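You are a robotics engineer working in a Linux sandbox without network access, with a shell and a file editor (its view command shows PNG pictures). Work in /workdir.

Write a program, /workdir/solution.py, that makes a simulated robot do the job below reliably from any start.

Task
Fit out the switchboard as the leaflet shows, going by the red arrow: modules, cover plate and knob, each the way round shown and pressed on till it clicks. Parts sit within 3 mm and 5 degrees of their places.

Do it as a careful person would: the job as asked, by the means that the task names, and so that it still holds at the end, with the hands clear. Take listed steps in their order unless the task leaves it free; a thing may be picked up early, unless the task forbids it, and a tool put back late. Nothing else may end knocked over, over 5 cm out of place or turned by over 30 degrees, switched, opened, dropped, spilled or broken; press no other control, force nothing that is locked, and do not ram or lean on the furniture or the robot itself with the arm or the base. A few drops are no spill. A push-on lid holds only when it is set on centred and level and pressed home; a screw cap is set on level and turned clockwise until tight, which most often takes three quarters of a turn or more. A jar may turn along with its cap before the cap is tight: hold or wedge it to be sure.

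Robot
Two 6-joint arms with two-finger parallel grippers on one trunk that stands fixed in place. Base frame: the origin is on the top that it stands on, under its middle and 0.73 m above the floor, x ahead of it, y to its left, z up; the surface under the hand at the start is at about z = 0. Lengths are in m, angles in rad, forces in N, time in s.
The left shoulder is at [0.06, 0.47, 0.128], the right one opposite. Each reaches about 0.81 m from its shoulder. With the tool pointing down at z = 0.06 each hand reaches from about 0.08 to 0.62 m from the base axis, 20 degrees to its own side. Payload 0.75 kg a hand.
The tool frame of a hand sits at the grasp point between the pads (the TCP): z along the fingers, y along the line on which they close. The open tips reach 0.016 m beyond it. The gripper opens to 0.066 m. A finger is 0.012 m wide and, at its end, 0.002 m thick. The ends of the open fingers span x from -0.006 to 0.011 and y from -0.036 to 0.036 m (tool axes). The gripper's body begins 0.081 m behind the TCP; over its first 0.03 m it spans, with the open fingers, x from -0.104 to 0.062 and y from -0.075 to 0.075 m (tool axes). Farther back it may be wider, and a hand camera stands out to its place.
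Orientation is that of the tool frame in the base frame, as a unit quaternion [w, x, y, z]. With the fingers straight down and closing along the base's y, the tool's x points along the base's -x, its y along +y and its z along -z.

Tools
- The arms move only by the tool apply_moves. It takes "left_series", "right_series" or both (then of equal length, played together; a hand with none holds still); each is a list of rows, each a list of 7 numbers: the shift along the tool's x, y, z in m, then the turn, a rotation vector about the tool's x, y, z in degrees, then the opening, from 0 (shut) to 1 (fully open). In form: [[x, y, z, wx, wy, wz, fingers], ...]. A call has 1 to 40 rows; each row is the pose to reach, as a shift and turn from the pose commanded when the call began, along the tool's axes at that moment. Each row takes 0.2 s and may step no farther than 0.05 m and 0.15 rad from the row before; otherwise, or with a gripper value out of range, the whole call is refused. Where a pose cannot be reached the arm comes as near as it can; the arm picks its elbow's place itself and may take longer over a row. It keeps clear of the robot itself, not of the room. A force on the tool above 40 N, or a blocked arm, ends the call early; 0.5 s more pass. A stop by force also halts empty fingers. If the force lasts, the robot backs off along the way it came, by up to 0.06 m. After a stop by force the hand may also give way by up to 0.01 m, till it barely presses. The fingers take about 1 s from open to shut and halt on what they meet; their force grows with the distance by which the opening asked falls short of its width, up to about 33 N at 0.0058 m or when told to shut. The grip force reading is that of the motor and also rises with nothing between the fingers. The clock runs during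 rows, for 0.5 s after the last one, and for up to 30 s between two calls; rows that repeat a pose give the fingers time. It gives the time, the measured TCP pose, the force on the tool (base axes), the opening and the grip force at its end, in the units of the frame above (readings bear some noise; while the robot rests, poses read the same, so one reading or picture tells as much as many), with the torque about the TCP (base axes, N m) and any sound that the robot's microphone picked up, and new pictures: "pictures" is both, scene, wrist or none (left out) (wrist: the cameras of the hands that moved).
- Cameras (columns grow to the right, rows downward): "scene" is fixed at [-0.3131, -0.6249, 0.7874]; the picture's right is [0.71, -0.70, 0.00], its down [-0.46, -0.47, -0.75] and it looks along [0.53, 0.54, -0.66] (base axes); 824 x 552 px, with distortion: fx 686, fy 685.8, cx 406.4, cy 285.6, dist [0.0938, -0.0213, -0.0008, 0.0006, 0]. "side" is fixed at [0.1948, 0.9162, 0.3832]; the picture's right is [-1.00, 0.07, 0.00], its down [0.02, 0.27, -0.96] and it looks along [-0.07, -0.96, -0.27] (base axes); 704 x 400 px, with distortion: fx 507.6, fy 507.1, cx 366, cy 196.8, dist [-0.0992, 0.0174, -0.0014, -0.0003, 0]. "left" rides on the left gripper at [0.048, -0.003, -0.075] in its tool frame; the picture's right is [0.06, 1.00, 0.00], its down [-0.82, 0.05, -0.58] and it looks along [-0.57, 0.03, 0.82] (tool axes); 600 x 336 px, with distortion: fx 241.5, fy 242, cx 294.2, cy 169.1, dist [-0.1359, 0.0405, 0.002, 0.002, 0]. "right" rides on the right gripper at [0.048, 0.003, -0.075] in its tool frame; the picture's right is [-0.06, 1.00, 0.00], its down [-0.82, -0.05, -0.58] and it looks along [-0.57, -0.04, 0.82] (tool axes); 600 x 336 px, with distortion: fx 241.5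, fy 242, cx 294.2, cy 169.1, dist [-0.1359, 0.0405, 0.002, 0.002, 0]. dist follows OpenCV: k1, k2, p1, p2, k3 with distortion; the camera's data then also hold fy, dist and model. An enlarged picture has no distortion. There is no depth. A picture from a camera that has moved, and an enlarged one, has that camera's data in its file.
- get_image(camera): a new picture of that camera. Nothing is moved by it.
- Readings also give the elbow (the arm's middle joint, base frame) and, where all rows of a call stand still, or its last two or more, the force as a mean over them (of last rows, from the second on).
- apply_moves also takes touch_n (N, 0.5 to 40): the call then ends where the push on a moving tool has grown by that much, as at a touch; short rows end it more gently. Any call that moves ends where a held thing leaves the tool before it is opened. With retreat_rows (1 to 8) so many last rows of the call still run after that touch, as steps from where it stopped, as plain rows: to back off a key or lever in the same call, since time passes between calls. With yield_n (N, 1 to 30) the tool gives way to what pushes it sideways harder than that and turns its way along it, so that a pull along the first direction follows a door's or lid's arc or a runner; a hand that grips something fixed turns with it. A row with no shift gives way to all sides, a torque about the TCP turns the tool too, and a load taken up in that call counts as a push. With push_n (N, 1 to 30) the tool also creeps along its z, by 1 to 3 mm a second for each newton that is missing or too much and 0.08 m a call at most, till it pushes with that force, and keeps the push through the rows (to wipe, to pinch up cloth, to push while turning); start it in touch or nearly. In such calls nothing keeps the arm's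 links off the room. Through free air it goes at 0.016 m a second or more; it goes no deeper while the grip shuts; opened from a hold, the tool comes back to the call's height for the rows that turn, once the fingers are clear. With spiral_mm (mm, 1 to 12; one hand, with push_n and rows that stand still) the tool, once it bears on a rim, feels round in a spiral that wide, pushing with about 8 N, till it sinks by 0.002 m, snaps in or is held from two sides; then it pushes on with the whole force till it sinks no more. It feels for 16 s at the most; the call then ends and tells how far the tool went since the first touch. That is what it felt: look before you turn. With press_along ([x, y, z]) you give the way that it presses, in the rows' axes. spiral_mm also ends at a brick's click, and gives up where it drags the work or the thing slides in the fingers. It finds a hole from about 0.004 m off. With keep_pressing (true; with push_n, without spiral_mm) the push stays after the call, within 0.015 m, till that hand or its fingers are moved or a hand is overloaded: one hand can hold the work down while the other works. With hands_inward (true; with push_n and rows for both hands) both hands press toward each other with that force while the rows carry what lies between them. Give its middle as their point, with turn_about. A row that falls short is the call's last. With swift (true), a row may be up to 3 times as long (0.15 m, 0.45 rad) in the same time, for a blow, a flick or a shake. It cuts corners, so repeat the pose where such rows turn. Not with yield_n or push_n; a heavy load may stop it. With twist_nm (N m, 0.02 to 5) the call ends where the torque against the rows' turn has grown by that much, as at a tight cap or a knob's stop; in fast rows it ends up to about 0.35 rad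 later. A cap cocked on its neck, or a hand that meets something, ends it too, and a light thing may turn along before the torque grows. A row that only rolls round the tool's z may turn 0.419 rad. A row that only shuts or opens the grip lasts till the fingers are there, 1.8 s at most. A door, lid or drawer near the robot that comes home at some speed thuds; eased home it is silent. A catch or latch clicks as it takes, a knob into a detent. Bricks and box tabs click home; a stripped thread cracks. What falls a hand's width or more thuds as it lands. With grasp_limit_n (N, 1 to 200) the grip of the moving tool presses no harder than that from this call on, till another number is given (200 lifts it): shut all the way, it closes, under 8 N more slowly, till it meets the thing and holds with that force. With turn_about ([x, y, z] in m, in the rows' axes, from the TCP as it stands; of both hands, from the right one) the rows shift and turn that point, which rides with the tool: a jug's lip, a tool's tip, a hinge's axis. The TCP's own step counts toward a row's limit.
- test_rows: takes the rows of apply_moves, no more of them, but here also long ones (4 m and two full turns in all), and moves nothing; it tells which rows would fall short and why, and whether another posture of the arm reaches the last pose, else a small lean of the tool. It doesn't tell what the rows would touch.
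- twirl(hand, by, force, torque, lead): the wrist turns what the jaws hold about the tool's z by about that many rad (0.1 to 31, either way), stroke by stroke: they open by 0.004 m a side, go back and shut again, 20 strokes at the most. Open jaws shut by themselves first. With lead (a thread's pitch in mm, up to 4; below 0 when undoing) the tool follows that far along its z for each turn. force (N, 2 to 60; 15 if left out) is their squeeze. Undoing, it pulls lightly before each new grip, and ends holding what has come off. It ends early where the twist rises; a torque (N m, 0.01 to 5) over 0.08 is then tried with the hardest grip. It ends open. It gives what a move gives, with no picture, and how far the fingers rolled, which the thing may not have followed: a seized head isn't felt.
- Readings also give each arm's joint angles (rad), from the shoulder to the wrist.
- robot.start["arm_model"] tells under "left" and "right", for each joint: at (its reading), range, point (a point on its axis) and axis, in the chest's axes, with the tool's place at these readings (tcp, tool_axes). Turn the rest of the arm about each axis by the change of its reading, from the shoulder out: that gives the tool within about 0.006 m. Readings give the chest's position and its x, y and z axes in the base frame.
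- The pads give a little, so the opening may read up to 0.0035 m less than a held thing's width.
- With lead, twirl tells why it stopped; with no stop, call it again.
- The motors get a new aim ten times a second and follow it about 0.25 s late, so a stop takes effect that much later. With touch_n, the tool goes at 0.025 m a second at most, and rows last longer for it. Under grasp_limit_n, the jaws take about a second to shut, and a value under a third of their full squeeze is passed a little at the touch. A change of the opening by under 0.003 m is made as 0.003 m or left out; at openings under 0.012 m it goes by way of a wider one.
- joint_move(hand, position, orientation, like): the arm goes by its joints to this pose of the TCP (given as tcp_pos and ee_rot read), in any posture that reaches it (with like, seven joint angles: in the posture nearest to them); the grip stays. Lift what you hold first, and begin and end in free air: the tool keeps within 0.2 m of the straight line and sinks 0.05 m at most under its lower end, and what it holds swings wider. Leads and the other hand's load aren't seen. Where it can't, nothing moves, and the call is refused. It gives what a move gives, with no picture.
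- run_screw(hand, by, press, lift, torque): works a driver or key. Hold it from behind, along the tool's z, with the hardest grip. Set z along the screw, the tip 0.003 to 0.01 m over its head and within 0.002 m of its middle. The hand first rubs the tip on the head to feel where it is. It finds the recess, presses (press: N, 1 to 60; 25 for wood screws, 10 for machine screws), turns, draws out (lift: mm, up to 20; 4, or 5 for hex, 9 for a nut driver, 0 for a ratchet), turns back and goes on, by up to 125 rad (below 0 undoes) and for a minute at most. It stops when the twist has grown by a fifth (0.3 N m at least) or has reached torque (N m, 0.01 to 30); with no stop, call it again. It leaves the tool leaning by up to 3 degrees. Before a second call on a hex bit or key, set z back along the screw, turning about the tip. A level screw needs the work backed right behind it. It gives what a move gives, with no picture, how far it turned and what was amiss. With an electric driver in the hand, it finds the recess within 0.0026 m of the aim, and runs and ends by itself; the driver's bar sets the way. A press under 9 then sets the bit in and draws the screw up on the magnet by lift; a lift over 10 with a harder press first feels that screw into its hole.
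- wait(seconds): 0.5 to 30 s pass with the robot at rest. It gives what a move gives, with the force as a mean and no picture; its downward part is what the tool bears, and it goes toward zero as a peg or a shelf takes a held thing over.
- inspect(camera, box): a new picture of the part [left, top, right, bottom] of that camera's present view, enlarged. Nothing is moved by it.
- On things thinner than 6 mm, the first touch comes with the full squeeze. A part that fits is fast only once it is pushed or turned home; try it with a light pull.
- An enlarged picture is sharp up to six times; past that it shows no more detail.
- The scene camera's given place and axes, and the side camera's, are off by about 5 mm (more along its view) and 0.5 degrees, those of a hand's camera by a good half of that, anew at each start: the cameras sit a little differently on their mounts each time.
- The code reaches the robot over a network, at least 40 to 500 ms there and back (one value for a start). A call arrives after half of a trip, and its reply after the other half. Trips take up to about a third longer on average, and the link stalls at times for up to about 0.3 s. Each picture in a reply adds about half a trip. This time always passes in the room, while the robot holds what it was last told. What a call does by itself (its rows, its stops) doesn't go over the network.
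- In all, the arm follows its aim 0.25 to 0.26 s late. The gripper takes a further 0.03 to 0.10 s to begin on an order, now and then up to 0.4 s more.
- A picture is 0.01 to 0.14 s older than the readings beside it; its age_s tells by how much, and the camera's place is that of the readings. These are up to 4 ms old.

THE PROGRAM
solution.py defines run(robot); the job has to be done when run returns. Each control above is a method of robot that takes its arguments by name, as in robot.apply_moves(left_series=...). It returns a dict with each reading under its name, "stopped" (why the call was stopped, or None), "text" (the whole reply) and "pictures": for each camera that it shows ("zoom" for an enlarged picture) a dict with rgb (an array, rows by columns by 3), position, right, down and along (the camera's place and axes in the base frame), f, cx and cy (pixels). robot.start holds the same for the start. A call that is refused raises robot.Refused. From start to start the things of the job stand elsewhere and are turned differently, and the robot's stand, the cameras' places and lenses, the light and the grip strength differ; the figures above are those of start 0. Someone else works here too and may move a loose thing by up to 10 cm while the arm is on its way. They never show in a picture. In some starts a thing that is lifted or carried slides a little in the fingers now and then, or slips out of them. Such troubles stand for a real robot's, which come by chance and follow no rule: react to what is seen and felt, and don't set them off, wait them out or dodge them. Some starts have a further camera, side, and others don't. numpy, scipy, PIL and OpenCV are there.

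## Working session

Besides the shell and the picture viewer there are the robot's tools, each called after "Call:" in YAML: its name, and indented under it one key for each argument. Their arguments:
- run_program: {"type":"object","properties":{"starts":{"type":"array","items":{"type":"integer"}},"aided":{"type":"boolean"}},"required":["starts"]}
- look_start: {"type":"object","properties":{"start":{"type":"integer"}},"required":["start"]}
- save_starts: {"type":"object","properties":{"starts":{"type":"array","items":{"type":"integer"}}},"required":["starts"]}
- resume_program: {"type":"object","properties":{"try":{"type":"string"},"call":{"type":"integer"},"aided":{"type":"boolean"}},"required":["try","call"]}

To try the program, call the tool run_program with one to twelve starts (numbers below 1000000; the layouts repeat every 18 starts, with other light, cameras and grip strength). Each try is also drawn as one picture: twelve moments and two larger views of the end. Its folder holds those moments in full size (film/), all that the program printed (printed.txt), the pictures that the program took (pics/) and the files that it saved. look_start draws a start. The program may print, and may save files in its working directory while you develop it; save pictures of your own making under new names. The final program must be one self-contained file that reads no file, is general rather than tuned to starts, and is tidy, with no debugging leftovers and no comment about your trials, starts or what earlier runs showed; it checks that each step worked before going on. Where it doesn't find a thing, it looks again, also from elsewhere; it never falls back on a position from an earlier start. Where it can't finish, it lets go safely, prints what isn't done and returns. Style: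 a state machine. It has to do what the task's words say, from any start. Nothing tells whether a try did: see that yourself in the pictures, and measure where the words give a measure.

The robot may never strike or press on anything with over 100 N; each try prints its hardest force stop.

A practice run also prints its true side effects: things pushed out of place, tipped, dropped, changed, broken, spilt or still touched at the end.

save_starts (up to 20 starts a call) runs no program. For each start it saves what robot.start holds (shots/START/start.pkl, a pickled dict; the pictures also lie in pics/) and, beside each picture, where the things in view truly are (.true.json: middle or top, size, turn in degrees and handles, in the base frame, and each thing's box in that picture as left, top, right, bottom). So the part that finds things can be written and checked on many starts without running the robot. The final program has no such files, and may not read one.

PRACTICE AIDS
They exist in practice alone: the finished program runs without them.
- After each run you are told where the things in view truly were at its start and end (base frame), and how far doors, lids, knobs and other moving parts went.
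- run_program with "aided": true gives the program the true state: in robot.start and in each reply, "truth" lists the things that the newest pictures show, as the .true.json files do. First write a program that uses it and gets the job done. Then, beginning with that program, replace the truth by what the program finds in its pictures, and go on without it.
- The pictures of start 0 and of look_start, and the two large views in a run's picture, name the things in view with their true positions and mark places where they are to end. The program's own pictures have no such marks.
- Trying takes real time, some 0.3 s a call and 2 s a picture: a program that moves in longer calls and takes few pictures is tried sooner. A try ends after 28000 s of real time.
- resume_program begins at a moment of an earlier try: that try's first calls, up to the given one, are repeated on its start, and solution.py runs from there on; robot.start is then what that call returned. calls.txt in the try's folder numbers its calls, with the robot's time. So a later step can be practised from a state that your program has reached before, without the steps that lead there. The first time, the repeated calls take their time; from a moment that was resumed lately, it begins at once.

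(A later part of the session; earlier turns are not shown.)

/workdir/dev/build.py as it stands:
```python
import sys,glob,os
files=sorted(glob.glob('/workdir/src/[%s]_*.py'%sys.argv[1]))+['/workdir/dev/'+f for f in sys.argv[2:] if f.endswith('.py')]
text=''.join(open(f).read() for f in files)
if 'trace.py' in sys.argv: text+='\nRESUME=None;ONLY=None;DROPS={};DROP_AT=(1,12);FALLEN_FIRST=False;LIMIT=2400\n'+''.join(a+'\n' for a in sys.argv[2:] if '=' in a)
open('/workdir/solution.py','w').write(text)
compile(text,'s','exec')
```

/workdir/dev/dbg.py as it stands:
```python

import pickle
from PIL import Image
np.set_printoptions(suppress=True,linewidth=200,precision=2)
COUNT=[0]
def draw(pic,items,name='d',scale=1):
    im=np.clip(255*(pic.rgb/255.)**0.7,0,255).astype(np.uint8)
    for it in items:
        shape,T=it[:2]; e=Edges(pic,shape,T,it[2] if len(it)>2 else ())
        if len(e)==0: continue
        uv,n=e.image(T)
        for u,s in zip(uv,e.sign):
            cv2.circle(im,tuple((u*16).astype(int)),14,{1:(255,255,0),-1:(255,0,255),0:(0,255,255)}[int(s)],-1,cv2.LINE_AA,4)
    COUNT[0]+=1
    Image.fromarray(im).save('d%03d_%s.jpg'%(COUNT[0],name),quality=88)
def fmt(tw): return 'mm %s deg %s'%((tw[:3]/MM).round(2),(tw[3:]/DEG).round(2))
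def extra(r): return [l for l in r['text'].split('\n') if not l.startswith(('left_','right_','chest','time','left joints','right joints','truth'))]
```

Call:
run_program:
  starts: [0,4,14]
  aided: true

```text
start 0: the program ran to its end; ended at 305 s after 232 calls; force stops 0; side effects: none; picture: runs/017_start0/film.png
truly, at the start (base frame, m): switchboard base middle [0.184, 0.005, 0.032], turned -90.0 degrees; white switch module middle [0.368, 0.194, 0.016], turned 0.0 degrees; white switch module middle [0.314, 0.245, 0.021], turned -90.0 degrees; white switch module middle [0.229, 0.185, 0.021], turned -90.0 degrees; white switch module middle [0.229, 0.245, 0.021], turned -90.0 degrees; red indicator module middle [0.314, 0.305, 0.021], turned -90.0 degrees; grey blank module middle [0.229, 0.305, 0.019], turned -90.0 degrees; white socket module middle [0.139, 0.26, 0.019], turned -90.0 degrees; black charger module middle [0.109, -0.18, 0.019], turned -90.0 degrees; cream regulator module middle [0.139, 0.18, 0.025], turned -90.0 degrees; gold cover plate middle [0.264, -0.245, 0.021], turned -90.0 degrees; black regulator knob middle [0.082, -0.331, 0.012], turned 161.0 degrees
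truly, at the end (base frame, m): switchboard base middle [0.184, 0.005, 0.032], turned -90.0 degrees; white switch module middle [0.369, 0.194, 0.016], turned 0.0 degrees; white switch module middle [0.221, 0.062, 0.059], turned -90.0 degrees; white switch module middle [0.229, 0.185, 0.021], turned -90.0 degrees; white switch module middle [0.229, 0.245, 0.021], turned -90.0 degrees; red indicator module middle [0.314, 0.305, 0.021], turned -90.0 degrees; grey blank module middle [0.229, 0.305, 0.019], turned -90.0 degrees; white socket module middle [0.139, 0.26, 0.019], turned -90.0 degrees; black charger module middle [0.109, -0.18, 0.019], turned -90.0 degrees; cream regulator module middle [0.221, -0.04, 0.063], turned -90.0 degrees; gold cover plate middle [0.264, -0.245, 0.021], turned -90.0 degrees; black regulator knob middle [0.221, -0.04, 0.08], turned -88.0 degrees
real 229 s left 0 {'heard': 3, 'snap': 3} []

start 4: the program ran to its end; ended at 305 s after 236 calls; force stops 0; side effects: none; picture: runs/017_start4/film.png
truly, at the start (base frame, m): switchboard base middle [0.184, 0.005, 0.032], turned -90.0 degrees; white switch module middle [0.348, 0.168, 0.016], turned -175.0 degrees; white switch module middle [0.314, 0.245, 0.021], turned -90.0 degrees; white switch module middle [0.229, 0.185, 0.021], turned -90.0 degrees; white switch module middle [0.229, 0.245, 0.021], turned -90.0 degrees; red indicator module middle [0.314, 0.305, 0.021], turned -90.0 degrees; grey blank module middle [0.229, 0.305, 0.019], turned -90.0 degrees; white socket module middle [0.139, 0.26, 0.019], turned -90.0 degrees; black charger module middle [0.109, -0.18, 0.019], turned -90.0 degrees; cream regulator module middle [0.139, 0.18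, 0.025], turned -90.0 degrees; gold cover plate middle [0.264, -0.245, 0.021], turned -90.0 degrees; black regulator knob middle [0.081, -0.328, 0.012], turned -54.0 degrees; switchboard leaflet middle [0.481, 0.0, 0.133], turned -90.0 degrees
truly, at the end (base frame, m): switchboard base middle [0.184, 0.005, 0.032], turned -90.0 degrees; white switch module middle [0.348, 0.168, 0.016], turned -175.0 degrees; white switch module middle [0.221, 0.062, 0.059], turned -91.0 degrees; white switch module middle [0.229, 0.185, 0.021], turned -90.0 degrees; white switch module middle [0.229, 0.245, 0.021], turned -90.0 degrees; red indicator module middle [0.314, 0.305, 0.021], turned -90.0 degrees; grey blank module middle [0.229, 0.305, 0.019], turned -90.0 degrees; white socket module middle [0.139, 0.26, 0.019], turned -90.0 degrees; black charger module middle [0.109, -0.18, 0.019], turned -90.0 degrees; cream regulator module middle [0.221, -0.04, 0.063], turned -89.0 degrees; gold cover plate middle [0.264, -0.245, 0.021], turned -90.0 degrees; black regulator knob middle [0.221, -0.04, 0.08], turned -91.0 degrees
real 228 s left 0 {'heard': 3, 'snap': 3} []

start 14: the program ran to its end; ended at 481 s after 333 calls; force stops 0; side effects: none; picture: runs/017_start14/film.png
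truly, at the start (base frame, m): switchboard base middle [0.184, 0.005, 0.032], turned -90.0 degrees; white switch module middle [0.314, 0.185, 0.021], turned -90.0 degrees; white switch module middle [0.314, 0.245, 0.021], turned -90.0 degrees; white switch module middle [0.229, 0.185, 0.021], turned -90.0 degrees; white switch module middle [0.229, 0.245, 0.021], turned -90.0 degrees; red indicator module middle [0.314, 0.305, 0.021], turned -90.0 degrees; grey blank module middle [0.229, 0.305, 0.019], turned -90.0 degrees; white socket module middle [0.139, 0.26, 0.019], turned -90.0 degrees; black charger module middle [0.109, -0.18, 0.019], turned -90.0 degrees; cream regulator module middle [0.004, 0.181, 0.021], turned -148.0 degrees; gold cover plate middle [0.264, -0.245, 0.021], turned -90.0 degrees; black regulator knob middle [0.015, -0.313, 0.008], turned 146.0 degrees
truly, at the end (base frame, m): switchboard base middle [0.184, 0.005, 0.032], turned -90.0 degrees; white switch module middle [0.314, 0.185, 0.021], turned -90.0 degrees; white switch module middle [0.314, 0.245, 0.021], turned -90.0 degrees; white switch module middle [0.221, 0.062, 0.059], turned -90.0 degrees; white switch module middle [0.229, 0.245, 0.021], turned -90.0 degrees; red indicator module middle [0.314, 0.305, 0.021], turned -90.0 degrees; grey blank module middle [0.229, 0.305, 0.019], turned -90.0 degrees; white socket module middle [0.139, 0.26, 0.019], turned -90.0 degrees; black charger module middle [0.109, -0.18, 0.019], turned -90.0 degrees; cream regulator module middle [0.221, -0.04, 0.063], turned -90.0 degrees; gold cover plate middle [0.264, -0.245, 0.021], turned -90.0 degrees; black regulator knob middle [0.221, -0.04, 0.08], turned -88.0 degrees
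real 348 s left 0 {'heard': 3, 'snap': 3} []
```

```bash
cd /workdir; awk '/^choose regulator/{p=1} p' runs/017_start14/trace.txt | grep -v -e settle -e push -e 'see .* q0.[89]' | cut -c1-140 | head -70; python3 dev/build.py a-h dbg.py trace.py 'ONLY=(0,1,2,3)' FALLEN_FIRST=True LIMIT=1300 "DROPS={'*':0.8}"
```

```text
choose regulator call 100 t 104
take_nearest regulator call 100 t 104
approach regulator call 100 t 104
   plan left 0.2s seat w45/58 z[-0.0 0.0 -1.0] x[0.8 0.5 -0.0]
   search 19 regulator z-1 n1 0s 0.87 [6.7 189.6 27.9] y-148 t1
grasp regulator call 106 t 109
   plan left 0.6s seat w45/58 z[0.0 0.0 -1.0] x[0.8 0.5 0.0]
   see 21 regulator q0.79 v1.00 [0.4 -0.2 -0.4] [0.1 -0.0 0.1]
   grip 0.0 43.9
   see 22 regulator q0.75 v0.83 [-0.5 -0.8 1.0] [0.6 -0.8 -0.1]
insert regulator call 117 t 117
   descend 1.0 [0.7 0.2 8.9] [0.4 -0.4 0.1] F[0.0 -2.0 2.0]
   descend 0.6 [-0.3 -0.4 4.9] [-0.0 0.0 -0.1] F[2.0 -2.0 2.0]
   descend 0 [-0.1 0.1 -5.2] [-0.0 0.2 -0.2] F[-0.0 2.0 1.0]
   sink [0.2 -0.1 -12.9] [-0.0 0.2 -0.0] F[0.0 -1.0 3.0]
   grip 52.0 51.7
press regulator call 141 t 144
   off [-0.1 -0.1 1.5][0.2 -0.1 -0.4]
   grip 22.0 21.8
   descend 0.8 [-0.2 0.1 1.0]
   ! ['heard: snap']
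   off [0.1 -0.0 0.4][0.2 -0.0 -0.4]
choose knob call 160 t 162
take_nearest knob call 160 t 162
approach knob call 160 t 162
   plan right 0.1s seat w26/40 z[-0.01 0.01 -1.0] x[-0.6 -0.8 -0.0]
   search 29 knob z0 n1 0s 0.99 [16.1 -304.1 15.0] y146 t1
grasp knob call 167 t 171
   plan right 0.5s seat w26/40 z[0.0 0.0 -1.0] x[-0.6 -0.8 0.0]
   grip 0.0 25.8
insert knob call 177 t 179
   descend 1.0 [0.8 -0.1 6.7] [-0.1 0.1 -0.1] F[1.0 1.0 3.0]
   descend 0.6 [-0.3 -0.2 4.1] [0.2 -0.2 0.2] F[0.0 1.0 2.0]
   descend 0 [-0.1 0.5 -0.2] [-0.1 0.2 -0.1] F[-1.0 0.0 13.0]
   sink [-0.6 0.8 -0.2] [0.1 0.3 -0.2] F[-1.0 -1.0 15.0]
   descend 0.5 [-0.7 1.1 8.2] [0.2 0.0 0.0] F[-1.0 1.0 2.0]
   descend 0.6 [0.1 0.1 5.4] [0.0 0.2 0.0] F[2.0 0.0 2.0]
   descend 0 [-0.7 -0.6 -0.1] [0.1 0.2 -0.1] F[-0.0 -1.0 13.0]
   sink [-0.9 -0.5 -0.1] [0.1 0.3 -0.1] F[-1.0 -0.0 14.0]
   descend 0.5 [-0.3 -0.3 7.9] [-0.0 0.1 0.2] F[0.0 1.0 3.0]
   descend 0.6 [-0.4 -0.0 4.8] [-0.1 0.0 0.0] F[1.0 0.0 2.0]
   descend 0 [-0.1 0.2 -0.1] [0.2 0.4 -0.2] F[-0.0 0.0 12.0]
   sink [-0.6 0.3 -0.1] [0.3 0.7 -0.3] F[-0.0 -1.0 15.0]
   descend 0.5 [0.1 0.3 7.5] [0.1 0.2 -0.3] F[-0.0 1.0 2.0]
   descend 0.6 [-0.6 -0.4 5.6] [-0.0 0.1 0.1] F[-0.0 0.0 2.0]
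   descend 0.6 [-0.3 0.4 4.3] [0.1 0.1 0.0] F[0.0 0.0 3.0]
   descend 0 [-1.0 0.1 -0.1] [0.2 0.2 -0.3] F[0.0 0.0 13.0]
   sink [-1.6 0.3 -0.1] [0.1 0.4 -0.4] F[-0.0 -0.0 15.0]
   descend 0.5 [-0.4 -0.3 7.9] [0.1 0.1 0.1] F[0.0 0.0 2.0]
   descend 0.6 [-0.2 0.3 4.8] [0.0 0.2 0.1] F[0.0 0.0 2.0]
   descend 0 [-0.7 0.6 -0.2] [0.1 0.2 -0.2] F[-1.0 -0.0 13.0]
   sink [-1.0 0.7 -0.1] [0.1 0.3 -0.3] F[0.0 -1.0 14.0]
   descend 0.5 [-0.3 -0.7 7.7] [0.4 0.2 -0.0] F[0.0 1.0 3.0]
   descend 0.6 [0.1 -0.0 4.6] [0.0 0.0 0.2] F[0.0 0.0 2.0]
   descend 0 [-0.8 -0.2 -0.6] [-0.2 0.3 -0.6] F[-1.0 1.0 13.0]
   sink [-1.2 -0.0 -0.5] [-0.1 0.5 -0.6] F[-0.0 -2.0 15.0]
   descend 0.5 [-0.5 0.2 8.0] [-0.0 0.3 0.2] F[-1.0 1.0 3.0]
   descend 0.6 [0.6 0.0 4.3] [0.1 0.0 0.1] F[-0.0 0.0 3.0]
   descend 0.6 [-0.3 -0.0 4.0] [0.0 0.0 0.0] F[0.0 1.0 3.0]
   descend 0 [1.3 1.2 -3.8] [0.0 0.0 -0.1] F[1.0 -0.0 3.0]
   sink [1.5 1.3 -7.1] [0.0 -0.1 -0.1] F[0.0 -1.0 4.0]
   grip 33.8 33.7
press knob call 310 t 329
   off [0.3 0.7 -0.2][-1.9 0.4 2.6]
   grip 0.0 0.0
   descend 0.8 [0.5 -0.8 -0.6]
   ! ['heard: snap']
   off [0.1 0.4 -1.3][-1.7 0.4 2.2]
choose  call 331 t 345
finish  call 331 t 345
```

Call:
run_program:
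  starts: [0,2,4]
  aided: true

```text
start 0: the program ran to its end; ended at 1630 s after 1002 calls; force stops 1, the hardest at 44 N; side effects: none; picture: runs/018_start0/film.png
truly, at the start (base frame, m): switchboard base middle [0.184, 0.005, 0.032], turned -90.0 degrees; white switch module middle [0.368, 0.194, 0.016], turned 0.0 degrees; white switch module middle [0.314, 0.245, 0.021], turned -90.0 degrees; white switch module middle [0.229, 0.185, 0.021], turned -90.0 degrees; white switch module middle [0.229, 0.245, 0.021], turned -90.0 degrees; red indicator module middle [0.314, 0.305, 0.021], turned -90.0 degrees; grey blank module middle [0.229, 0.305, 0.019], turned -90.0 degrees; white socket module middle [0.139, 0.26, 0.019], turned -90.0 degrees; black charger module middle [0.109, -0.18, 0.019], turned -90.0 degrees; cream regulator module middle [0.139, 0.18, 0.025], turned -90.0 degrees; gold cover plate middle [0.264, -0.245, 0.021], turned -90.0 degrees; black regulator knob middle [0.082, -0.331, 0.012], turned 161.0 degrees
truly, at the end (base frame, m): switchboard base middle [0.184, 0.004, 0.032], turned -90.0 degrees; white switch module middle [0.223, 0.014, 0.085], turned -113.0 degrees; white switch module middle [0.221, 0.016, 0.059], turned -90.0 degrees; white switch module middle [0.221, 0.061, 0.059], turned -91.0 degrees; white switch module middle [0.221, 0.038, 0.059], turned -91.0 degrees; red indicator module middle [0.314, 0.305, 0.021], turned -90.0 degrees; grey blank module middle [0.229, 0.305, 0.019], turned -90.0 degrees; white socket module middle [0.139, 0.26, 0.019], turned -90.0 degrees; black charger module middle [0.109, -0.18, 0.019], turned -90.0 degrees; cream regulator module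 middle [0.139, 0.18, 0.025], turned -90.0 degrees; gold cover plate middle [0.264, -0.245, 0.021], turned -90.0 degrees; black regulator knob middle [0.082, -0.331, 0.012], turned 161.0 degrees; green parts tray middle [0.214, 0.0, 0.008], turned -90.0 degrees
real 1396 s left 2 {'heard': 4, 'thud': 1, 'snap': 3} ['switch:test drop', 'switch:test drop', 'switch:test drop', 'switch:stopped in row 6 (left hand): the ', 'switch:a pose is out of reach', 'TIME']

start 2: the program ran to its end; ended at 1942 s after 1097 calls; force stops 1, the hardest at 47 N; side effects: none; picture: runs/018_start2/film.png
truly, at the start (base frame, m): switchboard base middle [0.184, 0.005, 0.032], turned -90.0 degrees; white switch module middle [0.342, 0.161, 0.015], turned 4.0 degrees; white switch module middle [0.314, 0.245, 0.021], turned -90.0 degrees; white switch module middle [0.229, 0.185, 0.021], turned -90.0 degrees; white switch module middle [0.229, 0.245, 0.021], turned -90.0 degrees; red indicator module middle [0.314, 0.305, 0.021], turned -90.0 degrees; grey blank module middle [0.229, 0.305, 0.019], turned -90.0 degrees; white socket module middle [0.139, 0.26, 0.019], turned -90.0 degrees; black charger module middle [0.0, -0.181, 0.015], turned 160.0 degrees; cream regulator module middle [0.139, 0.18, 0.025], turned -90.0 degrees; gold cover plate middle [0.264, -0.245, 0.021], turned -90.0 degrees; black regulator knob middle [0.107, -0.332, 0.012], turned -21.0 degrees; switchboard leaflet middle [0.483, 0.054, 0.133], turned -91.0 degrees
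truly, at the end (base frame, m): switchboard base middle [0.184, 0.004, 0.032], turned -90.0 degrees; white switch module middle [0.222, -0.002, 0.071], turned -71.0 degrees; white switch module middle [0.221, 0.037, 0.059], turned -90.0 degrees; white switch module middle [0.221, 0.06, 0.059], turned -90.0 degrees; white switch module middle [0.183, 0.154, 0.03], turned -104.0 degrees; red indicator module middle [0.314, 0.304, 0.021], turned -90.0 degrees; grey blank module middle [0.229, 0.304, 0.019], turned -90.0 degrees; white socket module middle [0.139, 0.259, 0.019], turned -90.0 degrees; black charger module middle [0.0, -0.181, 0.015], turned 160.0 degrees; cream regulator module middle [0.138, 0.179, 0.025], turned -92.0 degrees; gold cover plate middle [0.264, -0.246, 0.021], turned -90.0 degrees; black regulator knob middle [0.107, -0.333, 0.012], turned -21.0 degrees; green parts tray middle [0.214, -0.001, 0.008], turned -90.0 degrees; switchboard leaflet middle [0.483, 0.054, 0.133], turned -91.0 degrees
real 1501 s left 2 {'heard': 2, 'snap': 2} ['switch:test drop', 'switch:a pose is out of reach', 'switch:test drop', 'switch:a pose is out of reach', 'switch:stopped in row 6 (left hand): the ', 'switch:a pose is out of reach', 'switch:there is no way to take the switch', 'TIME']

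start 4: the program ran to its end; ended at 1678 s after 1082 calls; force stops 0; side effects: none; picture: runs/018_start4/film.png
truly, at the start (base frame, m): switchboard base middle [0.184, 0.005, 0.032], turned -90.0 degrees; white switch module middle [0.348, 0.168, 0.016], turned -175.0 degrees; white switch module middle [0.314, 0.245, 0.021], turned -90.0 degrees; white switch module middle [0.229, 0.185, 0.021], turned -90.0 degrees; white switch module middle [0.229, 0.245, 0.021], turned -90.0 degrees; red indicator module middle [0.314, 0.305, 0.021], turned -90.0 degrees; grey blank module middle [0.229, 0.305, 0.019], turned -90.0 degrees; white socket module middle [0.139, 0.26, 0.019], turned -90.0 degrees; black charger module middle [0.109, -0.18, 0.019], turned -90.0 degrees; cream regulator module middle [0.139, 0.18, 0.025], turned -90.0 degrees; gold cover plate middle [0.264, -0.245, 0.021], turned -90.0 degrees; black regulator knob middle [0.081, -0.328, 0.012], turned -54.0 degrees; switchboard leaflet middle [0.481, 0.0, 0.133], turned -90.0 degrees
truly, at the end (base frame, m): switchboard base middle [0.184, 0.005, 0.032], turned -90.0 degrees; white switch module middle [0.221, 0.061, 0.059], turned -91.0 degrees; white switch module middle [0.221, 0.016, 0.059], turned -90.0 degrees; white switch module middle [0.221, 0.039, 0.059], turned -90.0 degrees; white switch module middle [0.429, 0.51, 0.017], turned 178.0 degrees; red indicator module middle [0.314, 0.305, 0.021], turned -90.0 degrees; grey blank module middle [0.229, 0.305, 0.019], turned -90.0 degrees; white socket module middle [0.139, 0.26, 0.019], turned -90.0 degrees; black charger module middle [0.109, -0.18, 0.019], turned -90.0 degrees; cream regulator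 module middle [0.139, 0.18, 0.025], turned -90.0 degrees; gold cover plate middle [0.264, -0.245, 0.021], turned -90.0 degrees; black regulator knob middle [0.081, -0.328, 0.012], turned -54.0 degrees; green parts tray middle [0.214, 0.0, 0.008], turned -90.0 degrees; switchboard leaflet middle [0.481, 0.0, 0.133], turned -90.0 degrees
real 1388 s left 1 {'heard': 4, 'snap': 3, 'thud': 1} ['switch:test drop', 'switch:test drop', 'switch:test drop', 'switch:a pose is out of reach', 'TIME']
```

```bash
cd /workdir; wc -l src/*; ls runs/018_start0 | head -50; wc runs/018_start*/trace.txt
```

```text
  103 src/a_geometry.py
  108 src/b_shapes.py
  231 src/c_vision.py
  135 src/d_parts.py
  259 src/e_arm.py
  119 src/f_search.py
  171 src/g_plan.py
  587 src/h_job.py
 1713 total
calls.txt
d001_search_base.jpg
d002_assembly.jpg
d003_assembly.jpg
d004_assembly.jpg
d005_assembly.jpg
d006_search_switch.jpg
d007_search_switch.jpg
d008_search_switch.jpg
d009_search_switch.jpg
d010_switch.jpg
d011_switch.jpg
d012_switch.jpg
d013_switch.jpg
d014_search_switch.jpg
d015_switch.jpg
d016_switch.jpg
d017_switch.jpg
d018_switch.jpg
d019_search_switch.jpg
d020_switch.jpg
d021_switch.jpg
d022_switch.jpg
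d023_search_switch.jpg
d024_search_switch.jpg
d025_switch.jpg
d026_switch.jpg
d027_switch.jpg
d028_switch.jpg
d029_assembly.jpg
d030_switch.jpg
d031_assembly.jpg
d032_assembly.jpg
d033_assembly.jpg
d034_search_switch.jpg
d035_switch.jpg
d036_switch.jpg
d037_switch.jpg
d038_switch.jpg
d039_assembly.jpg
d040_assembly.jpg
d041_assembly.jpg
d042_search_switch.jpg
d043_switch.jpg
d044_switch.jpg
d045_switch.jpg
d046_assembly.jpg
d047_assembly.jpg
d048_search_switch.jpg
d049_search_switch.jpg
  497  4308 23633 runs/018_start0/trace.txt
  467  4150 22973 runs/018_start2/trace.txt
  341  2766 15197 runs/018_start4/trace.txt
 1305 11224 61803 total
```

```bash
cd /workdir; cat src/h_job.py
```

```text
# --------------------------------------------------------------------- job

@dataclass(eq=False)
class Step:
    """A part of the leaflet: its seat on the base, how far above that it enters, and how deep it is led in."""
    kind: str
    seat: np.ndarray
    entry: float
    led: float


def leaflet_steps():
    steps = [Step(kind, shift(x * MM, y * MM, HEAD * MM), BODY * MM, 12 * MM) for kind, x, y, _ in slots()]
    regulator = next(step.seat for step in steps if step.kind == "regulator")
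    return steps + [Step("plate", shift(z=10 * MM), HEAD * MM, 4 * MM),
                    Step("knob", regulator @ shift(z=16.5 * MM), (SHAFT - 0.5) * MM, 7 * MM)]


SYMMETRIC = ("indicator", "charger", "blank", "plate")
TRAY = 4 * MM
CLEARANCE = 125 * MM
LEDGES = (-33.7, -BODY, 0, HEAD)
FEELERS = ((0, 0), (0, 0), (0.5, 0), (-0.5, 0), (0, 0.5), (0, -0.5), (1, 0), (-1, 0), (0, 1), (0, -1))
MOST_SETBACKS, MOST_ROUNDS = 10, 30


def frame_of(part, margin):
    """Points around a part, for a picture of it."""
    return around(part.pose @ shift(*part.shape.middle), (part.shape.high - part.shape.low) / 2 / MM + margin)


def patch(place, half):
    """The corners of a level square."""
    return around(shift(*place), (half / MM, half / MM, 0))


class Job:
    """The state machine. Each state is a method that returns the next one."""

    def __init__(self, robot):
        self.robot = Listener(robot)
        self.arms = [Arm(self.robot, side) for side in ("left", "right")]
        self.scene = Picture(robot.start["pictures"]["scene"])
        self.steps = leaflet_steps()
        self.assembly = base_shape()
        self.base = self.part = self.move = self.trouble = self.lost = None
        self.loose, self.fitted, self.ghosts, self.fixtures = [], [], [], list(MAST)
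        self.floor = TRAY
        self.setbacks = self.rounds = self.pops = 0

    # --- what is where

    @property
    def step(self):
        return self.steps[0]

    def seats(self):
        seat = self.base @ self.step.seat
        return [seat, seat @ spin(EZ, np.pi)] if self.step.kind in SYMMETRIC else [seat]

    def obstacles(self, without=None):
        boxes = self.fixtures + [part_box(part) for part in self.loose if part is not without]
        if self.base is not None:
            boxes += [box(self.base, low / MM, high / MM) for low, high in SHAPES["base"].boxes]
            for step in self.fitted:
                boxes += [box(self.base @ step.seat, low / MM, high / MM) for low, high in SHAPES[step.kind].boxes]
        return boxes

    def over_base(self, point, margin=0.0):
        return (np.abs(move(inv(self.base), point)[:2]) < np.add((0.125, 0.105), margin)).all()

    def candidates(self):
        return [part for part in self.loose if part.kind == self.step.kind]

    def missing(self):
        return Counter(step.kind for step in self.steps) - Counter(part.kind for part in self.loose)

    def holds(self):
        return self.arm.opening == 0 and self.arm.width > 10 * MM

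    def planner(self, arm):
        return Planner(arm, self.seats(), self.obstacles(self.part), self.floor - TRAY)

    # --- moving

    def use(self, arm):
        if arm is not self.arm:
            self.park()
            self.arm = arm

    def park(self):
        self.travel(pose(DOWN, np.r_[self.arm.pivots[0, :2] + (0.32, 0), 0.2]))

    def free(self, start, end):
        """How much room the hand has on the way between two poses."""
        arm, obstacles = self.arm, self.obstacles(self.part)
        first, last = arm.posture(start), arm.posture(end)
        if first is None or last is None:
            return -1
        path = [nudge(T, arm.error) for T in arm.path(first, last, np.linspace(0, 1, 12))]
        postures = [arm.posture(T) for T in path]
        if any(joints is None for joints in postures) or np.abs(np.diff(postures, axis=0)).max() > 1.5:
            return -1
        return min(room(T, arm.width, obstacles, self.floor) for T in path)

    def raised(self, T):
        """A pose over T at the height for travelling, which leans less if need be."""
        top = moved(T, max(0, self.floor + CLEARANCE - T[2, 3]) * EZ)
        poses = [plumbed(top, angle * DEG) for angle in (0, 15, 30, 60)]
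        return next((P for P in poses if self.arm.posture(P) is not None), top)

    def route(self, start, T):
        """The poses on the way to T: up, across and down. Where it is tight, the hand turns over the middle."""
        if norm(gap(start, T)[:2]) < 0.06 and norm(gap(start, T)[3:]) < 1 and self.free(start, T) > 1:
            return [T]
        first, last = self.raised(start), self.raised(T)
        hubs = [self.raised(moved(P, (0.25 - P[0, 3]) * EX)) for P in (first, last)]
        best, most = None, -np.inf
        for via in ([], hubs[:1], hubs[1:], hubs):
            route = [first, *via, last]
            clear = min(self.free(a, b) for a, b in zip(route, route[1:]))
            if clear > most:
                best, most = route, clear
            if clear > 1.5:
                break
        return best + [T]

    def travel(self, T, speed=0.2):
        at = self.arm.pose
        for stop in self.route(at, T):
            if norm(gap(at, stop)) > 1 * MM:
                self.arm.go(stop, speed if abs(stop[2, 3] - at[2, 3]) < 0.02 else 0.6 * speed)
            at = stop

    def back_off(self):
        """Draws the hand back from what it is at."""
        arm = self.arm
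        up = moved(arm.pose, 0.04 * EZ)
        for T in (up if self.holds() else arm.pose @ shift(z=-0.04), up, plumbed(up, 10 * DEG)):
            if arm.posture(T) is not None:
                arm.go(T, 0.06)
                return

    def overlook(self, point, height, yaws=(), size=0.0):
        """Brings the camera over a thing of that size, with the open fingertips at that height above it."""
        arm, obstacles = self.arm, self.obstacles()
        side = np.sign(arm.pivots[0, 1]) * np.pi / 2
        for back, yaw in itertools.product((0.15, 0.5, 0.9), (*yaws, -side, 0, np.pi, side)):
            hand = pose(rot(EZ * yaw) @ DOWN, point + height * EZ) @ shift(back * height + max(0, size - 0.05))
            if room(hand, FULL_WIDTH, obstacles, self.floor) > 1 and arm.posture(hand) is not None and (
                    arm.clears_robot(self.route(arm.pose, hand))):
                arm.opening = FULL_WIDTH
                self.travel(hand)
                arm.drive(arm.order)
                return True
        return False

    def hand_on(self, T):
        """The upright hand with its fingertips at a place on the base, closing along the arrow."""
        hands = [pose(rot(EZ * (heading(self.base[:3, 0]) + turn)) @ DOWN, T[:3, 3]) for turn in (0, np.pi)]
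        return max(hands, key=lambda hand: hand[:3, 0] @ (self.arm.pivots[0] - T[:3, 3]))

    # --- looking

    def scene_view(self, points):
        picture = Picture(enlarge(self.robot, "scene", self.scene, move(inv(self.scene.pose), points)))
        picture.pose = self.scene.pose
        return picture

    def arms_near(self, point):
        return sorted(self.arms, key=lambda arm: norm(arm.pivots[0] - point))

    def far_views(self, margin, places=None):
        """Pictures from the scene camera, each with the middle and half size of its patch."""
        self.park()
        for x, y in places or itertools.product((0.29, 0.05), (0.12, -0.12, 0.36, -0.36)):
            place = np.array([x, y, self.floor])
            yield self.scene_view(patch(place + 0.03 * EZ, 0.12 + margin)), place, 0.125

    def near_views(self, margin, places=None):
        """The same from the hands' cameras."""
        grid = itertools.product((0.08, 0.24, 0.4, -0.08, -0.24, -0.4), (0.32, 0.16, 0.0))
        rim = itertools.product((0.08, 0.24, 0.4, -0.08, -0.24, -0.4), (-0.14, 0.48))
        side = np.sign(self.arm.pivots[0, 1])
        for x, y in places or [(x, side * y) for y, x in itertools.chain(grid, rim)]:
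            place = np.array([x, y, self.floor])
            self.use(self.arms_near(place)[0])
            if self.overlook(place, 0.2):
                yield self.near_view(place, 0.085 + margin), place, 0.09

    def near_view(self, place, half):
        """A picture of a patch from the hand. If the base is in it, the hand's error is learnt as well."""
        on_base = self.base is not None and self.over_base(place, 0.03)
        if on_base:
            self.fix()
        return self.arm.look(np.r_[patch(place, half), patch(place + on_base * 0.06 * EZ, half)])

    def fix(self, others=(), half=20 * MM, view=None):
        """Learns the hand's error from a picture of the base and of what is fitted to it."""
        arm = self.arm
        picture = arm.look(around(self.base, (90, 80, 0)) if view is None else view)
        fit = find_again(picture, self.assembly, self.base, half, others)
        if fit.quality < 0.5:
            raise BaseLost("the base is not where it was")
        arm.error = gap(arm.read_pose, self.base @ inv(fit.pose) @ arm.mount)

    def find(self, picture, kind, place, half, rests, count, without=None):
        """The parts of a kind in a patch that are not known yet, best first."""
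        taken = [part.middle for part in self.loose if part is not without and part.kind != "plate"] + self.ghosts
        finds = search(picture, kind, place, half, rests, count, taken * (kind != "plate"),
                       [(self.assembly, self.base)])
        return [(quality, Part(kind, T)) for quality, T in finds]

    def collect(self, view, kinds, how):
        """Adds the parts of these kinds that a view shows to the loose ones."""
        picture, place, half = view
        picture.explain(self.assembly, self.base)
        for kind in sorted(kinds, key=lambda kind: kind == "blank"):
            heights = [self.floor + 12 * MM * (kind == "plate")]
            if how == "anyhow" and self.over_base(place, half):
                heights += [self.base[2, 3] + ledge * MM for ledge in LEDGES]
            finds = [find for z in heights for find in self.find(
                picture, kind, np.r_[place[:2], z], half, attitudes(kind, how), 6 if how == "upright" else 2)]
            for _, part in sorted(finds, key=lambda find: -find[0]):
                known = [other.middle for other in self.loose] + self.ghosts
                if kind in self.missing() and all(norm(part.middle - point) > 20 * MM for point in known):
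                    self.loose.append(part)

    def sight(self, half, others=()):
        """Looks closely at the chosen part; returns whether it is still there."""
        picture = self.arm.look(frame_of(self.part, 12))
        fit = find_again(picture, self.part.shape, self.part.pose, half, others)
        if fit.quality > 0.5:
            self.part.pose = picture.pose @ fit.pose
        return fit.quality > 0.5

    def check_hold(self):
        """Sees how the part lies in the fingers; returns by what angle that has changed."""
        if not self.holds():
            raise Trouble(f"the {self.part.kind} is not in the fingers")
        before = self.move.held
        for angle in (0, 10, -10, 20, -20):
            self.part.pose = self.arm.pose @ spin(EY, angle * DEG) @ before
            if self.sight(10 * MM):
                self.move.held = inv(self.arm.pose) @ self.part.pose
                return norm(gap(before, self.move.held)[3:])
        raise Trouble(f"the {self.part.kind} is not seen in the fingers")

    def hover(self, step, back=0.0):
        """Brings the open hand over a seat and learns its error there."""
        seat = self.base @ step.seat
        self.arm.opening = FULL_WIDTH
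        self.travel(self.hand_on(seat) @ shift(back, 0, -35 * MM - back / 2), 0.1)
        self.arm.drive(self.arm.order)
        self.fix([] if step in self.fitted else [(SHAPES[step.kind], seat)])

    def off_seat(self):
        """How far the next part lies off its seat, or None if it is not seen there."""
        step, seat = self.step, self.base @ self.step.seat
        self.hover(step, 0.07 * (step.kind == "plate"))
        shape, picture = SHAPES[step.kind], self.arm.look(frame_of(Part(step.kind, seat), 10))
        camera = inv(picture.pose)
        hold = stiffness((1.5, 1.5, 4), 2, camera[:3, :3])
        fit = max((Fit(picture, shape, camera @ moved(seat, z * MM * EZ), hold, SETTLE,
                       [(self.assembly, camera @ self.base)]) for z in (0, 4, 9)), key=lambda fit: fit.quality)
        off, mark = gap(seat, picture.pose @ fit.pose), fit.share("mark")
        there = fit.quality > 0.6 and (mark is None or mark > 0.5)
        return off if there and norm(off[:2]) < 3 * MM and abs(off[5]) < 5 * DEG else None

    # --- states

    def get_ready(self):
        for self.arm in self.arms:
            self.arm.opening = FULL_WIDTH
            self.park()
            for height in (0.01, -0.06, 0.1):
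                self.arm.lift(height)
                if self.arm.find_mount():
                    break
            else:
                raise Trouble("a hand's camera does not show its fingers")
        return self.find_base

    def find_base(self):
        """Finds the base with each camera, and the leaflet behind it."""
        self.base = None
        for picture, place, half in itertools.chain(self.far_views(0.11), self.near_views(0.11)):
            finds = search(picture, "base", place, half, attitudes("base", "upright"))
            if finds:
                self.base = level(finds[0][1])
                break
        else:
            raise BaseLost("the base is not to be seen")
        self.park()
        picture = self.scene_view(around(self.base, (135, 115, 0)))
        far = find_again(picture, self.assembly, self.base, 40 * MM)
        if far.quality > 0.6:
            self.base = level(picture.pose @ far.pose)
        for arm in self.arms:
            self.use(arm)
            if not self.overlook(self.base[:3, 3], 0.08):
                raise BaseLost("the base is out of reach")
            if arm is self.arms[0]:
                self.fix(half=50 * MM, view=around(self.base, (130, 120, 0)))
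                self.base = moved(self.base, -arm.error[:3])
                arm.error[:3] = 0
            self.fix(half=35 * MM)
        self.floor = self.base[2, 3] - DECK_HEIGHT * MM
        if far.quality > 0.6:
            self.scene.pose = self.base @ inv(far.pose)
        self.park()
        leaflet = find_leaflet(self.scene_view(around(self.base @ shift(0, 0.28, 0.07), (270, 110, 150))), self.base)
        if leaflet is not None:
            self.fixtures = MAST + [box(leaflet, (-213, -5, -200), (213, 305, 0))]
        else:
            foot = self.base @ shift(0, 0.17, -DECK_HEIGHT * MM) @ spin(EX, LEAFLET_SLOPE)
            self.fixtures = MAST + [box(foot, (-300, 0, -200), (300, 320, 0))]
        self.loose = []
        return self.survey

    def survey(self):
        """Looks for the parts that are still to be fitted, ever more closely until the next one is found."""
        kind = self.step.kind
        if self.lost is not None:
            for view in itertools.chain(self.near_views(0.02, [self.lost]), self.far_views(0, [self.lost])):
                self.collect(view, [kind], "anyhow")
                if kind not in self.missing():
                    return self.choose
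        views = []
        for view in self.far_views(0.015):
            views.append(view)
            self.collect(view, self.missing(), "upright")
            if not self.missing():
                break
        for view in views:
            if kind in self.missing():
                self.collect(view, [kind], "fallen")
        for how in ("fallen", "anyhow"):
            for view in () if self.candidates() else self.near_views(0.015):
                self.collect(view, self.missing(), "upright")
                if not self.candidates():
                    self.collect(view, [kind], how)
                if self.candidates():
                    break
        if not self.candidates():
            self.ghosts = []
            raise Trouble(f"no {kind} is to be seen")
        return self.choose

    def choose(self):
        """Picks the next part: one that has fallen on the base, else the nearest upright one."""
        if self.robot.pops > self.pops:
            return self.secure
        if not self.steps:
            return self.finish
        self.rounds += 1
        if self.rounds > MOST_ROUNDS:
            return self.give_up
        if not self.candidates() or self.lost is not None and self.step.kind in self.missing() and self.rounds < 6:
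            return self.survey if self.rounds % 2 or not self.candidates() else self.take_nearest
        return self.take_nearest

    def take_nearest(self):
        self.part = min(self.candidates(), key=lambda part: norm(part.middle - self.base[:3, 3]) + (
            not upright(part.pose) and not self.over_base(part.middle)))
        return self.approach

    def approach(self):
        """Looks at the part from close by, and all around if it is not there."""
        part = self.part
        plans = ((arm, self.planner(arm).plan(part, lambda grip: True)) for arm in self.arms_near(part.middle))
        arm, plan = next(((arm, plan) for arm, plan in plans if plan), (self.arms_near(part.middle)[0], None))
        self.use(arm)
        yaws = [heading((part.pose @ inv(plan.held))[:3, 1]) - np.pi / 2] if plan else []
        standing = tilt(part.pose) < 5 * DEG
        rests = attitudes(part.kind, "upright") if standing else [part.pose] + attitudes(part.kind, "fallen")
        for height, half in ((0.065 + part.shape.reach / 4, 0.03), (0.2, 0.11)):
            if not self.overlook(part.middle, height, yaws, part.shape.reach):
                continue
            place = np.r_[part.middle[:2], part.ground]
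            picture = self.near_view(place, half + part.shape.reach)
            if not standing:
                picture.explain(self.assembly, self.base)
            finds = self.find(picture, part.kind, place, half, rests, 4 if standing else 2, part)
            if finds:
                part.pose = finds[0][1].pose
                return self.grasp if half < 0.1 else self.choose
        self.loose.remove(part)
        self.ghosts.append(part.middle)
        return self.choose

    def grasp(self):
        arm, part = self.arm, self.part

        def hand(grip, back=0.0):
            T = level(part.pose) if tilt(part.pose) < 4 * DEG else part.pose
            return T @ inv(grip.held) @ shift(z=-back)

        def allowed(grip):
            return arm.clears_robot(self.route(arm.pose, hand(grip, 0.04)) + [hand(grip)])

        self.lost = None
        self.move = grip = self.planner(arm).plan(Part(part.kind, hand(Move(np.eye(4), 0, 0, None, False))), allowed)
        if grip is None:
            raise Trouble(f"there is no way to take the {part.kind}")
        arm.opening, planned = grip.opening, hand(grip)
        self.travel(hand(grip, 0.04))
        for back in (0.04, 0.02):
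            arm.settle(hand(grip, back), 3 * MM)
            if not self.sight(12 * MM, [(self.assembly, self.base)]):
                return self.choose
            change = gap(planned, hand(grip))
            if norm(change[:3]) > 20 * MM or norm(change[3:]) > 12 * DEG:
                return self.choose
        arm.settle(hand(grip), 1.2 * MM, 0.04)
        if norm(gap(arm.pose, hand(grip))[:3]) > 3.5 * MM:
            raise Trouble(f"the fingers do not get to the {part.kind}")
        arm.grip(0)
        if abs(arm.width + 1 * MM - grip.width) > 4 * MM:
            arm.grip(grip.opening)
            raise Trouble(f"the fingers missed the {part.kind}")
        arm.lift(20 * MM, 0.04)
        self.check_hold()
        return self.insert if grip.seats else self.set_down

    def set_down(self):
        """Puts the held part on the bench."""
        arm, grip = self.arm, self.move

        def hand(height):
            return moved(grip.goal, height * MM * EZ) @ inv(grip.held)

        self.travel(hand(25), 0.15)
        if not self.trouble:
            self.check_hold()
        arm.settle(hand(8), 2 * MM)
        for height in (0, -3, -6, -9):
            arm.go(hand(height), 0.02, 2, learn=False)
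            if arm.pose[2, 3] - hand(height)[2, 3] > 3 * MM:
                break
        self.part.pose = arm.pose @ grip.held
        arm.go(arm.pose, 0.02, learn=False)
        arm.grip(grip.opening)
        self.back_off()
        trouble, self.trouble = self.trouble, None
        return self.find_base if isinstance(trouble, BaseLost) else self.choose

    def insert(self):
        """Leads the held part into its place. Where it lands on the rim, it is lifted and aimed anew."""
        arm, step, part, grip = self.arm, self.step, self.part, self.move

        def hand(height, aside=(0, 0)):
            return grip.goal @ shift(aside[0] * MM, aside[1] * MM, step.entry + height * MM) @ inv(grip.held)

        def miss():
            """Where the part's foot is, in mm from the mouth of its place."""
            foot = move(inv(grip.goal) @ arm.pose @ grip.held, part.shape.low[2] * EZ)
            return (foot - (step.entry + part.shape.low[2]) * EZ) / MM

        def look(half):
            self.check_hold()
            self.fix([(part.shape, part.pose)], half)

        self.travel(hand(25), 0.15)
        look(20 * MM)
        for attempt, aside in enumerate(np.multiply(FEELERS, 3 if part.kind == "plate" else 1)):
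            arm.descend(hand(6), 1.0 if attempt == 0 else 0.5)
            look(0)
            for _ in range(3):
                arm.descend(hand(4), 0.6)
                if norm(miss()[:2]) < (0.9 if part.kind == "plate" else 0.6):
                    break
            arm.descend(hand(-4, aside))
            if miss()[2] > -2:
                arm.sink(hand(-6, aside))
            if miss()[2] < -2 and (part.kind != "plate" or self.check_hold() < 2 * DEG):
                break
            arm.lift(12 * MM, 0.04)
            self.check_hold()
        else:
            raise Trouble(f"the {part.kind} does not go in")
        if step.led > 4 * MM:
            arm.sink(hand(-step.led / MM, miss()))
        arm.go(arm.pose, 0.02, learn=False)
        part.pose = arm.pose @ grip.held
        arm.grip(grip.width + (4 if part.kind == "plate" else 7) * MM)
        arm.lift(20 * MM, 0.04)
        return self.press

    def press_on(self, step, off, most):
        """Presses on a part with growing force until it clicks; returns whether it did."""
        arm, clicks = self.arm, self.robot.clicks
        raised = {"switch": 2.4, "indicator": 3.1}.get(step.kind, 0) * MM
        top = self.hand_on(moved(self.base @ step.seat, off + raised * EZ))
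        arm.grip(34 * MM if step.kind == "regulator" and not self.steps else 22 * MM * (step.kind == "regulator"))
        arm.descend(moved(top, 4 * MM * EZ), 0.8)
        for force in (2, 7, 12, 16, 20, 24, 27, 30):
            arm.push(top, force)
            if self.robot.clicks > clicks or force >= most or arm.force[2] > 33:
                break
        arm.push(top, 0)
        arm.lift(15 * MM, 0.05)
        return self.robot.clicks > clicks

    def press(self):
        """Presses the next part home, and sees that it sits."""
        step = self.step
        clicked = self.robot.clicks - self.robot.pops > len(self.fitted)
        for presses in range(4):
            off = self.off_seat()
            if off is None:
                break
            if off[2] < (2 if clicked else 0.6 if presses > 1 else -9) * MM:
                self.assembly.join(SHAPES[step.kind], step.seat[:3, 3])
                self.fitted.append(self.steps.pop(0))
                self.loose.remove(self.part)
                self.setbacks, self.rounds, self.ghosts, self.lost = 0, 0, [], None
                return self.choose
            if presses < 3:
                if step.kind == "plate":
                    self.hover(step)
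                clicked |= self.press_on(step, off[:3], 30)
        print(f"the {step.kind} is not in its seat")
        return self.lose

    def secure(self):
        """Presses on each fitted part again, since one of them was heard to come loose."""
        self.pops = self.robot.pops
        for step in reversed(self.fitted):
            self.hover(step)
            self.press_on(step, 0.5 * MM * EZ, 27 if step.kind == "plate" else 20)
        return self.choose

    def lose(self):
        """Forgets where the part is, except for where to look first."""
        self.loose.remove(self.part)
        self.lost, self.ghosts, self.rounds = tuple(self.part.middle[:2]), [], 0
        self.setbacks += 1
        return self.survey if self.setbacks < MOST_SETBACKS else self.give_up

    def recover(self):
        """Gets clear after a step that failed, and finds out where to go on."""
        arm, trouble = self.arm, self.trouble
        print(trouble)
        self.setbacks += 1
        if self.setbacks > MOST_SETBACKS:
            return self.give_up
        carrying = arm.opening == 0 and self.part in self.loose and self.move is not None
        if carrying:
            self.part.pose = arm.pose @ self.move.held
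        arm.drive(arm.order)
        if self.holds():
            self.back_off()
            self.move = self.planner(arm).set_aside(self.part, [self.move], lambda grip: True)
            return self.set_down if self.move else self.give_up
        self.back_off()
        arm.grip(FULL_WIDTH)
        self.trouble = None
        if self.base is None or isinstance(trouble, BaseLost):
            return self.find_base
        if carrying and norm(gap(self.part.pose, self.seats()[0])[:2]) < 30 * MM:
            return self.press
        if carrying:
            return self.lose
        self.loose = []
        return self.choose

    def give_up(self):
        print("not done:", ", ".join(step.kind for step in self.steps))
        return None

    def finish(self):
        self.park()
        return None


def run(robot):
    job = Job(robot)
    state = job.get_ready
    while state:
        try:
            state = state()
        except (Trouble, robot.Refused) as trouble:
            job.trouble, state = trouble, job.recover
```

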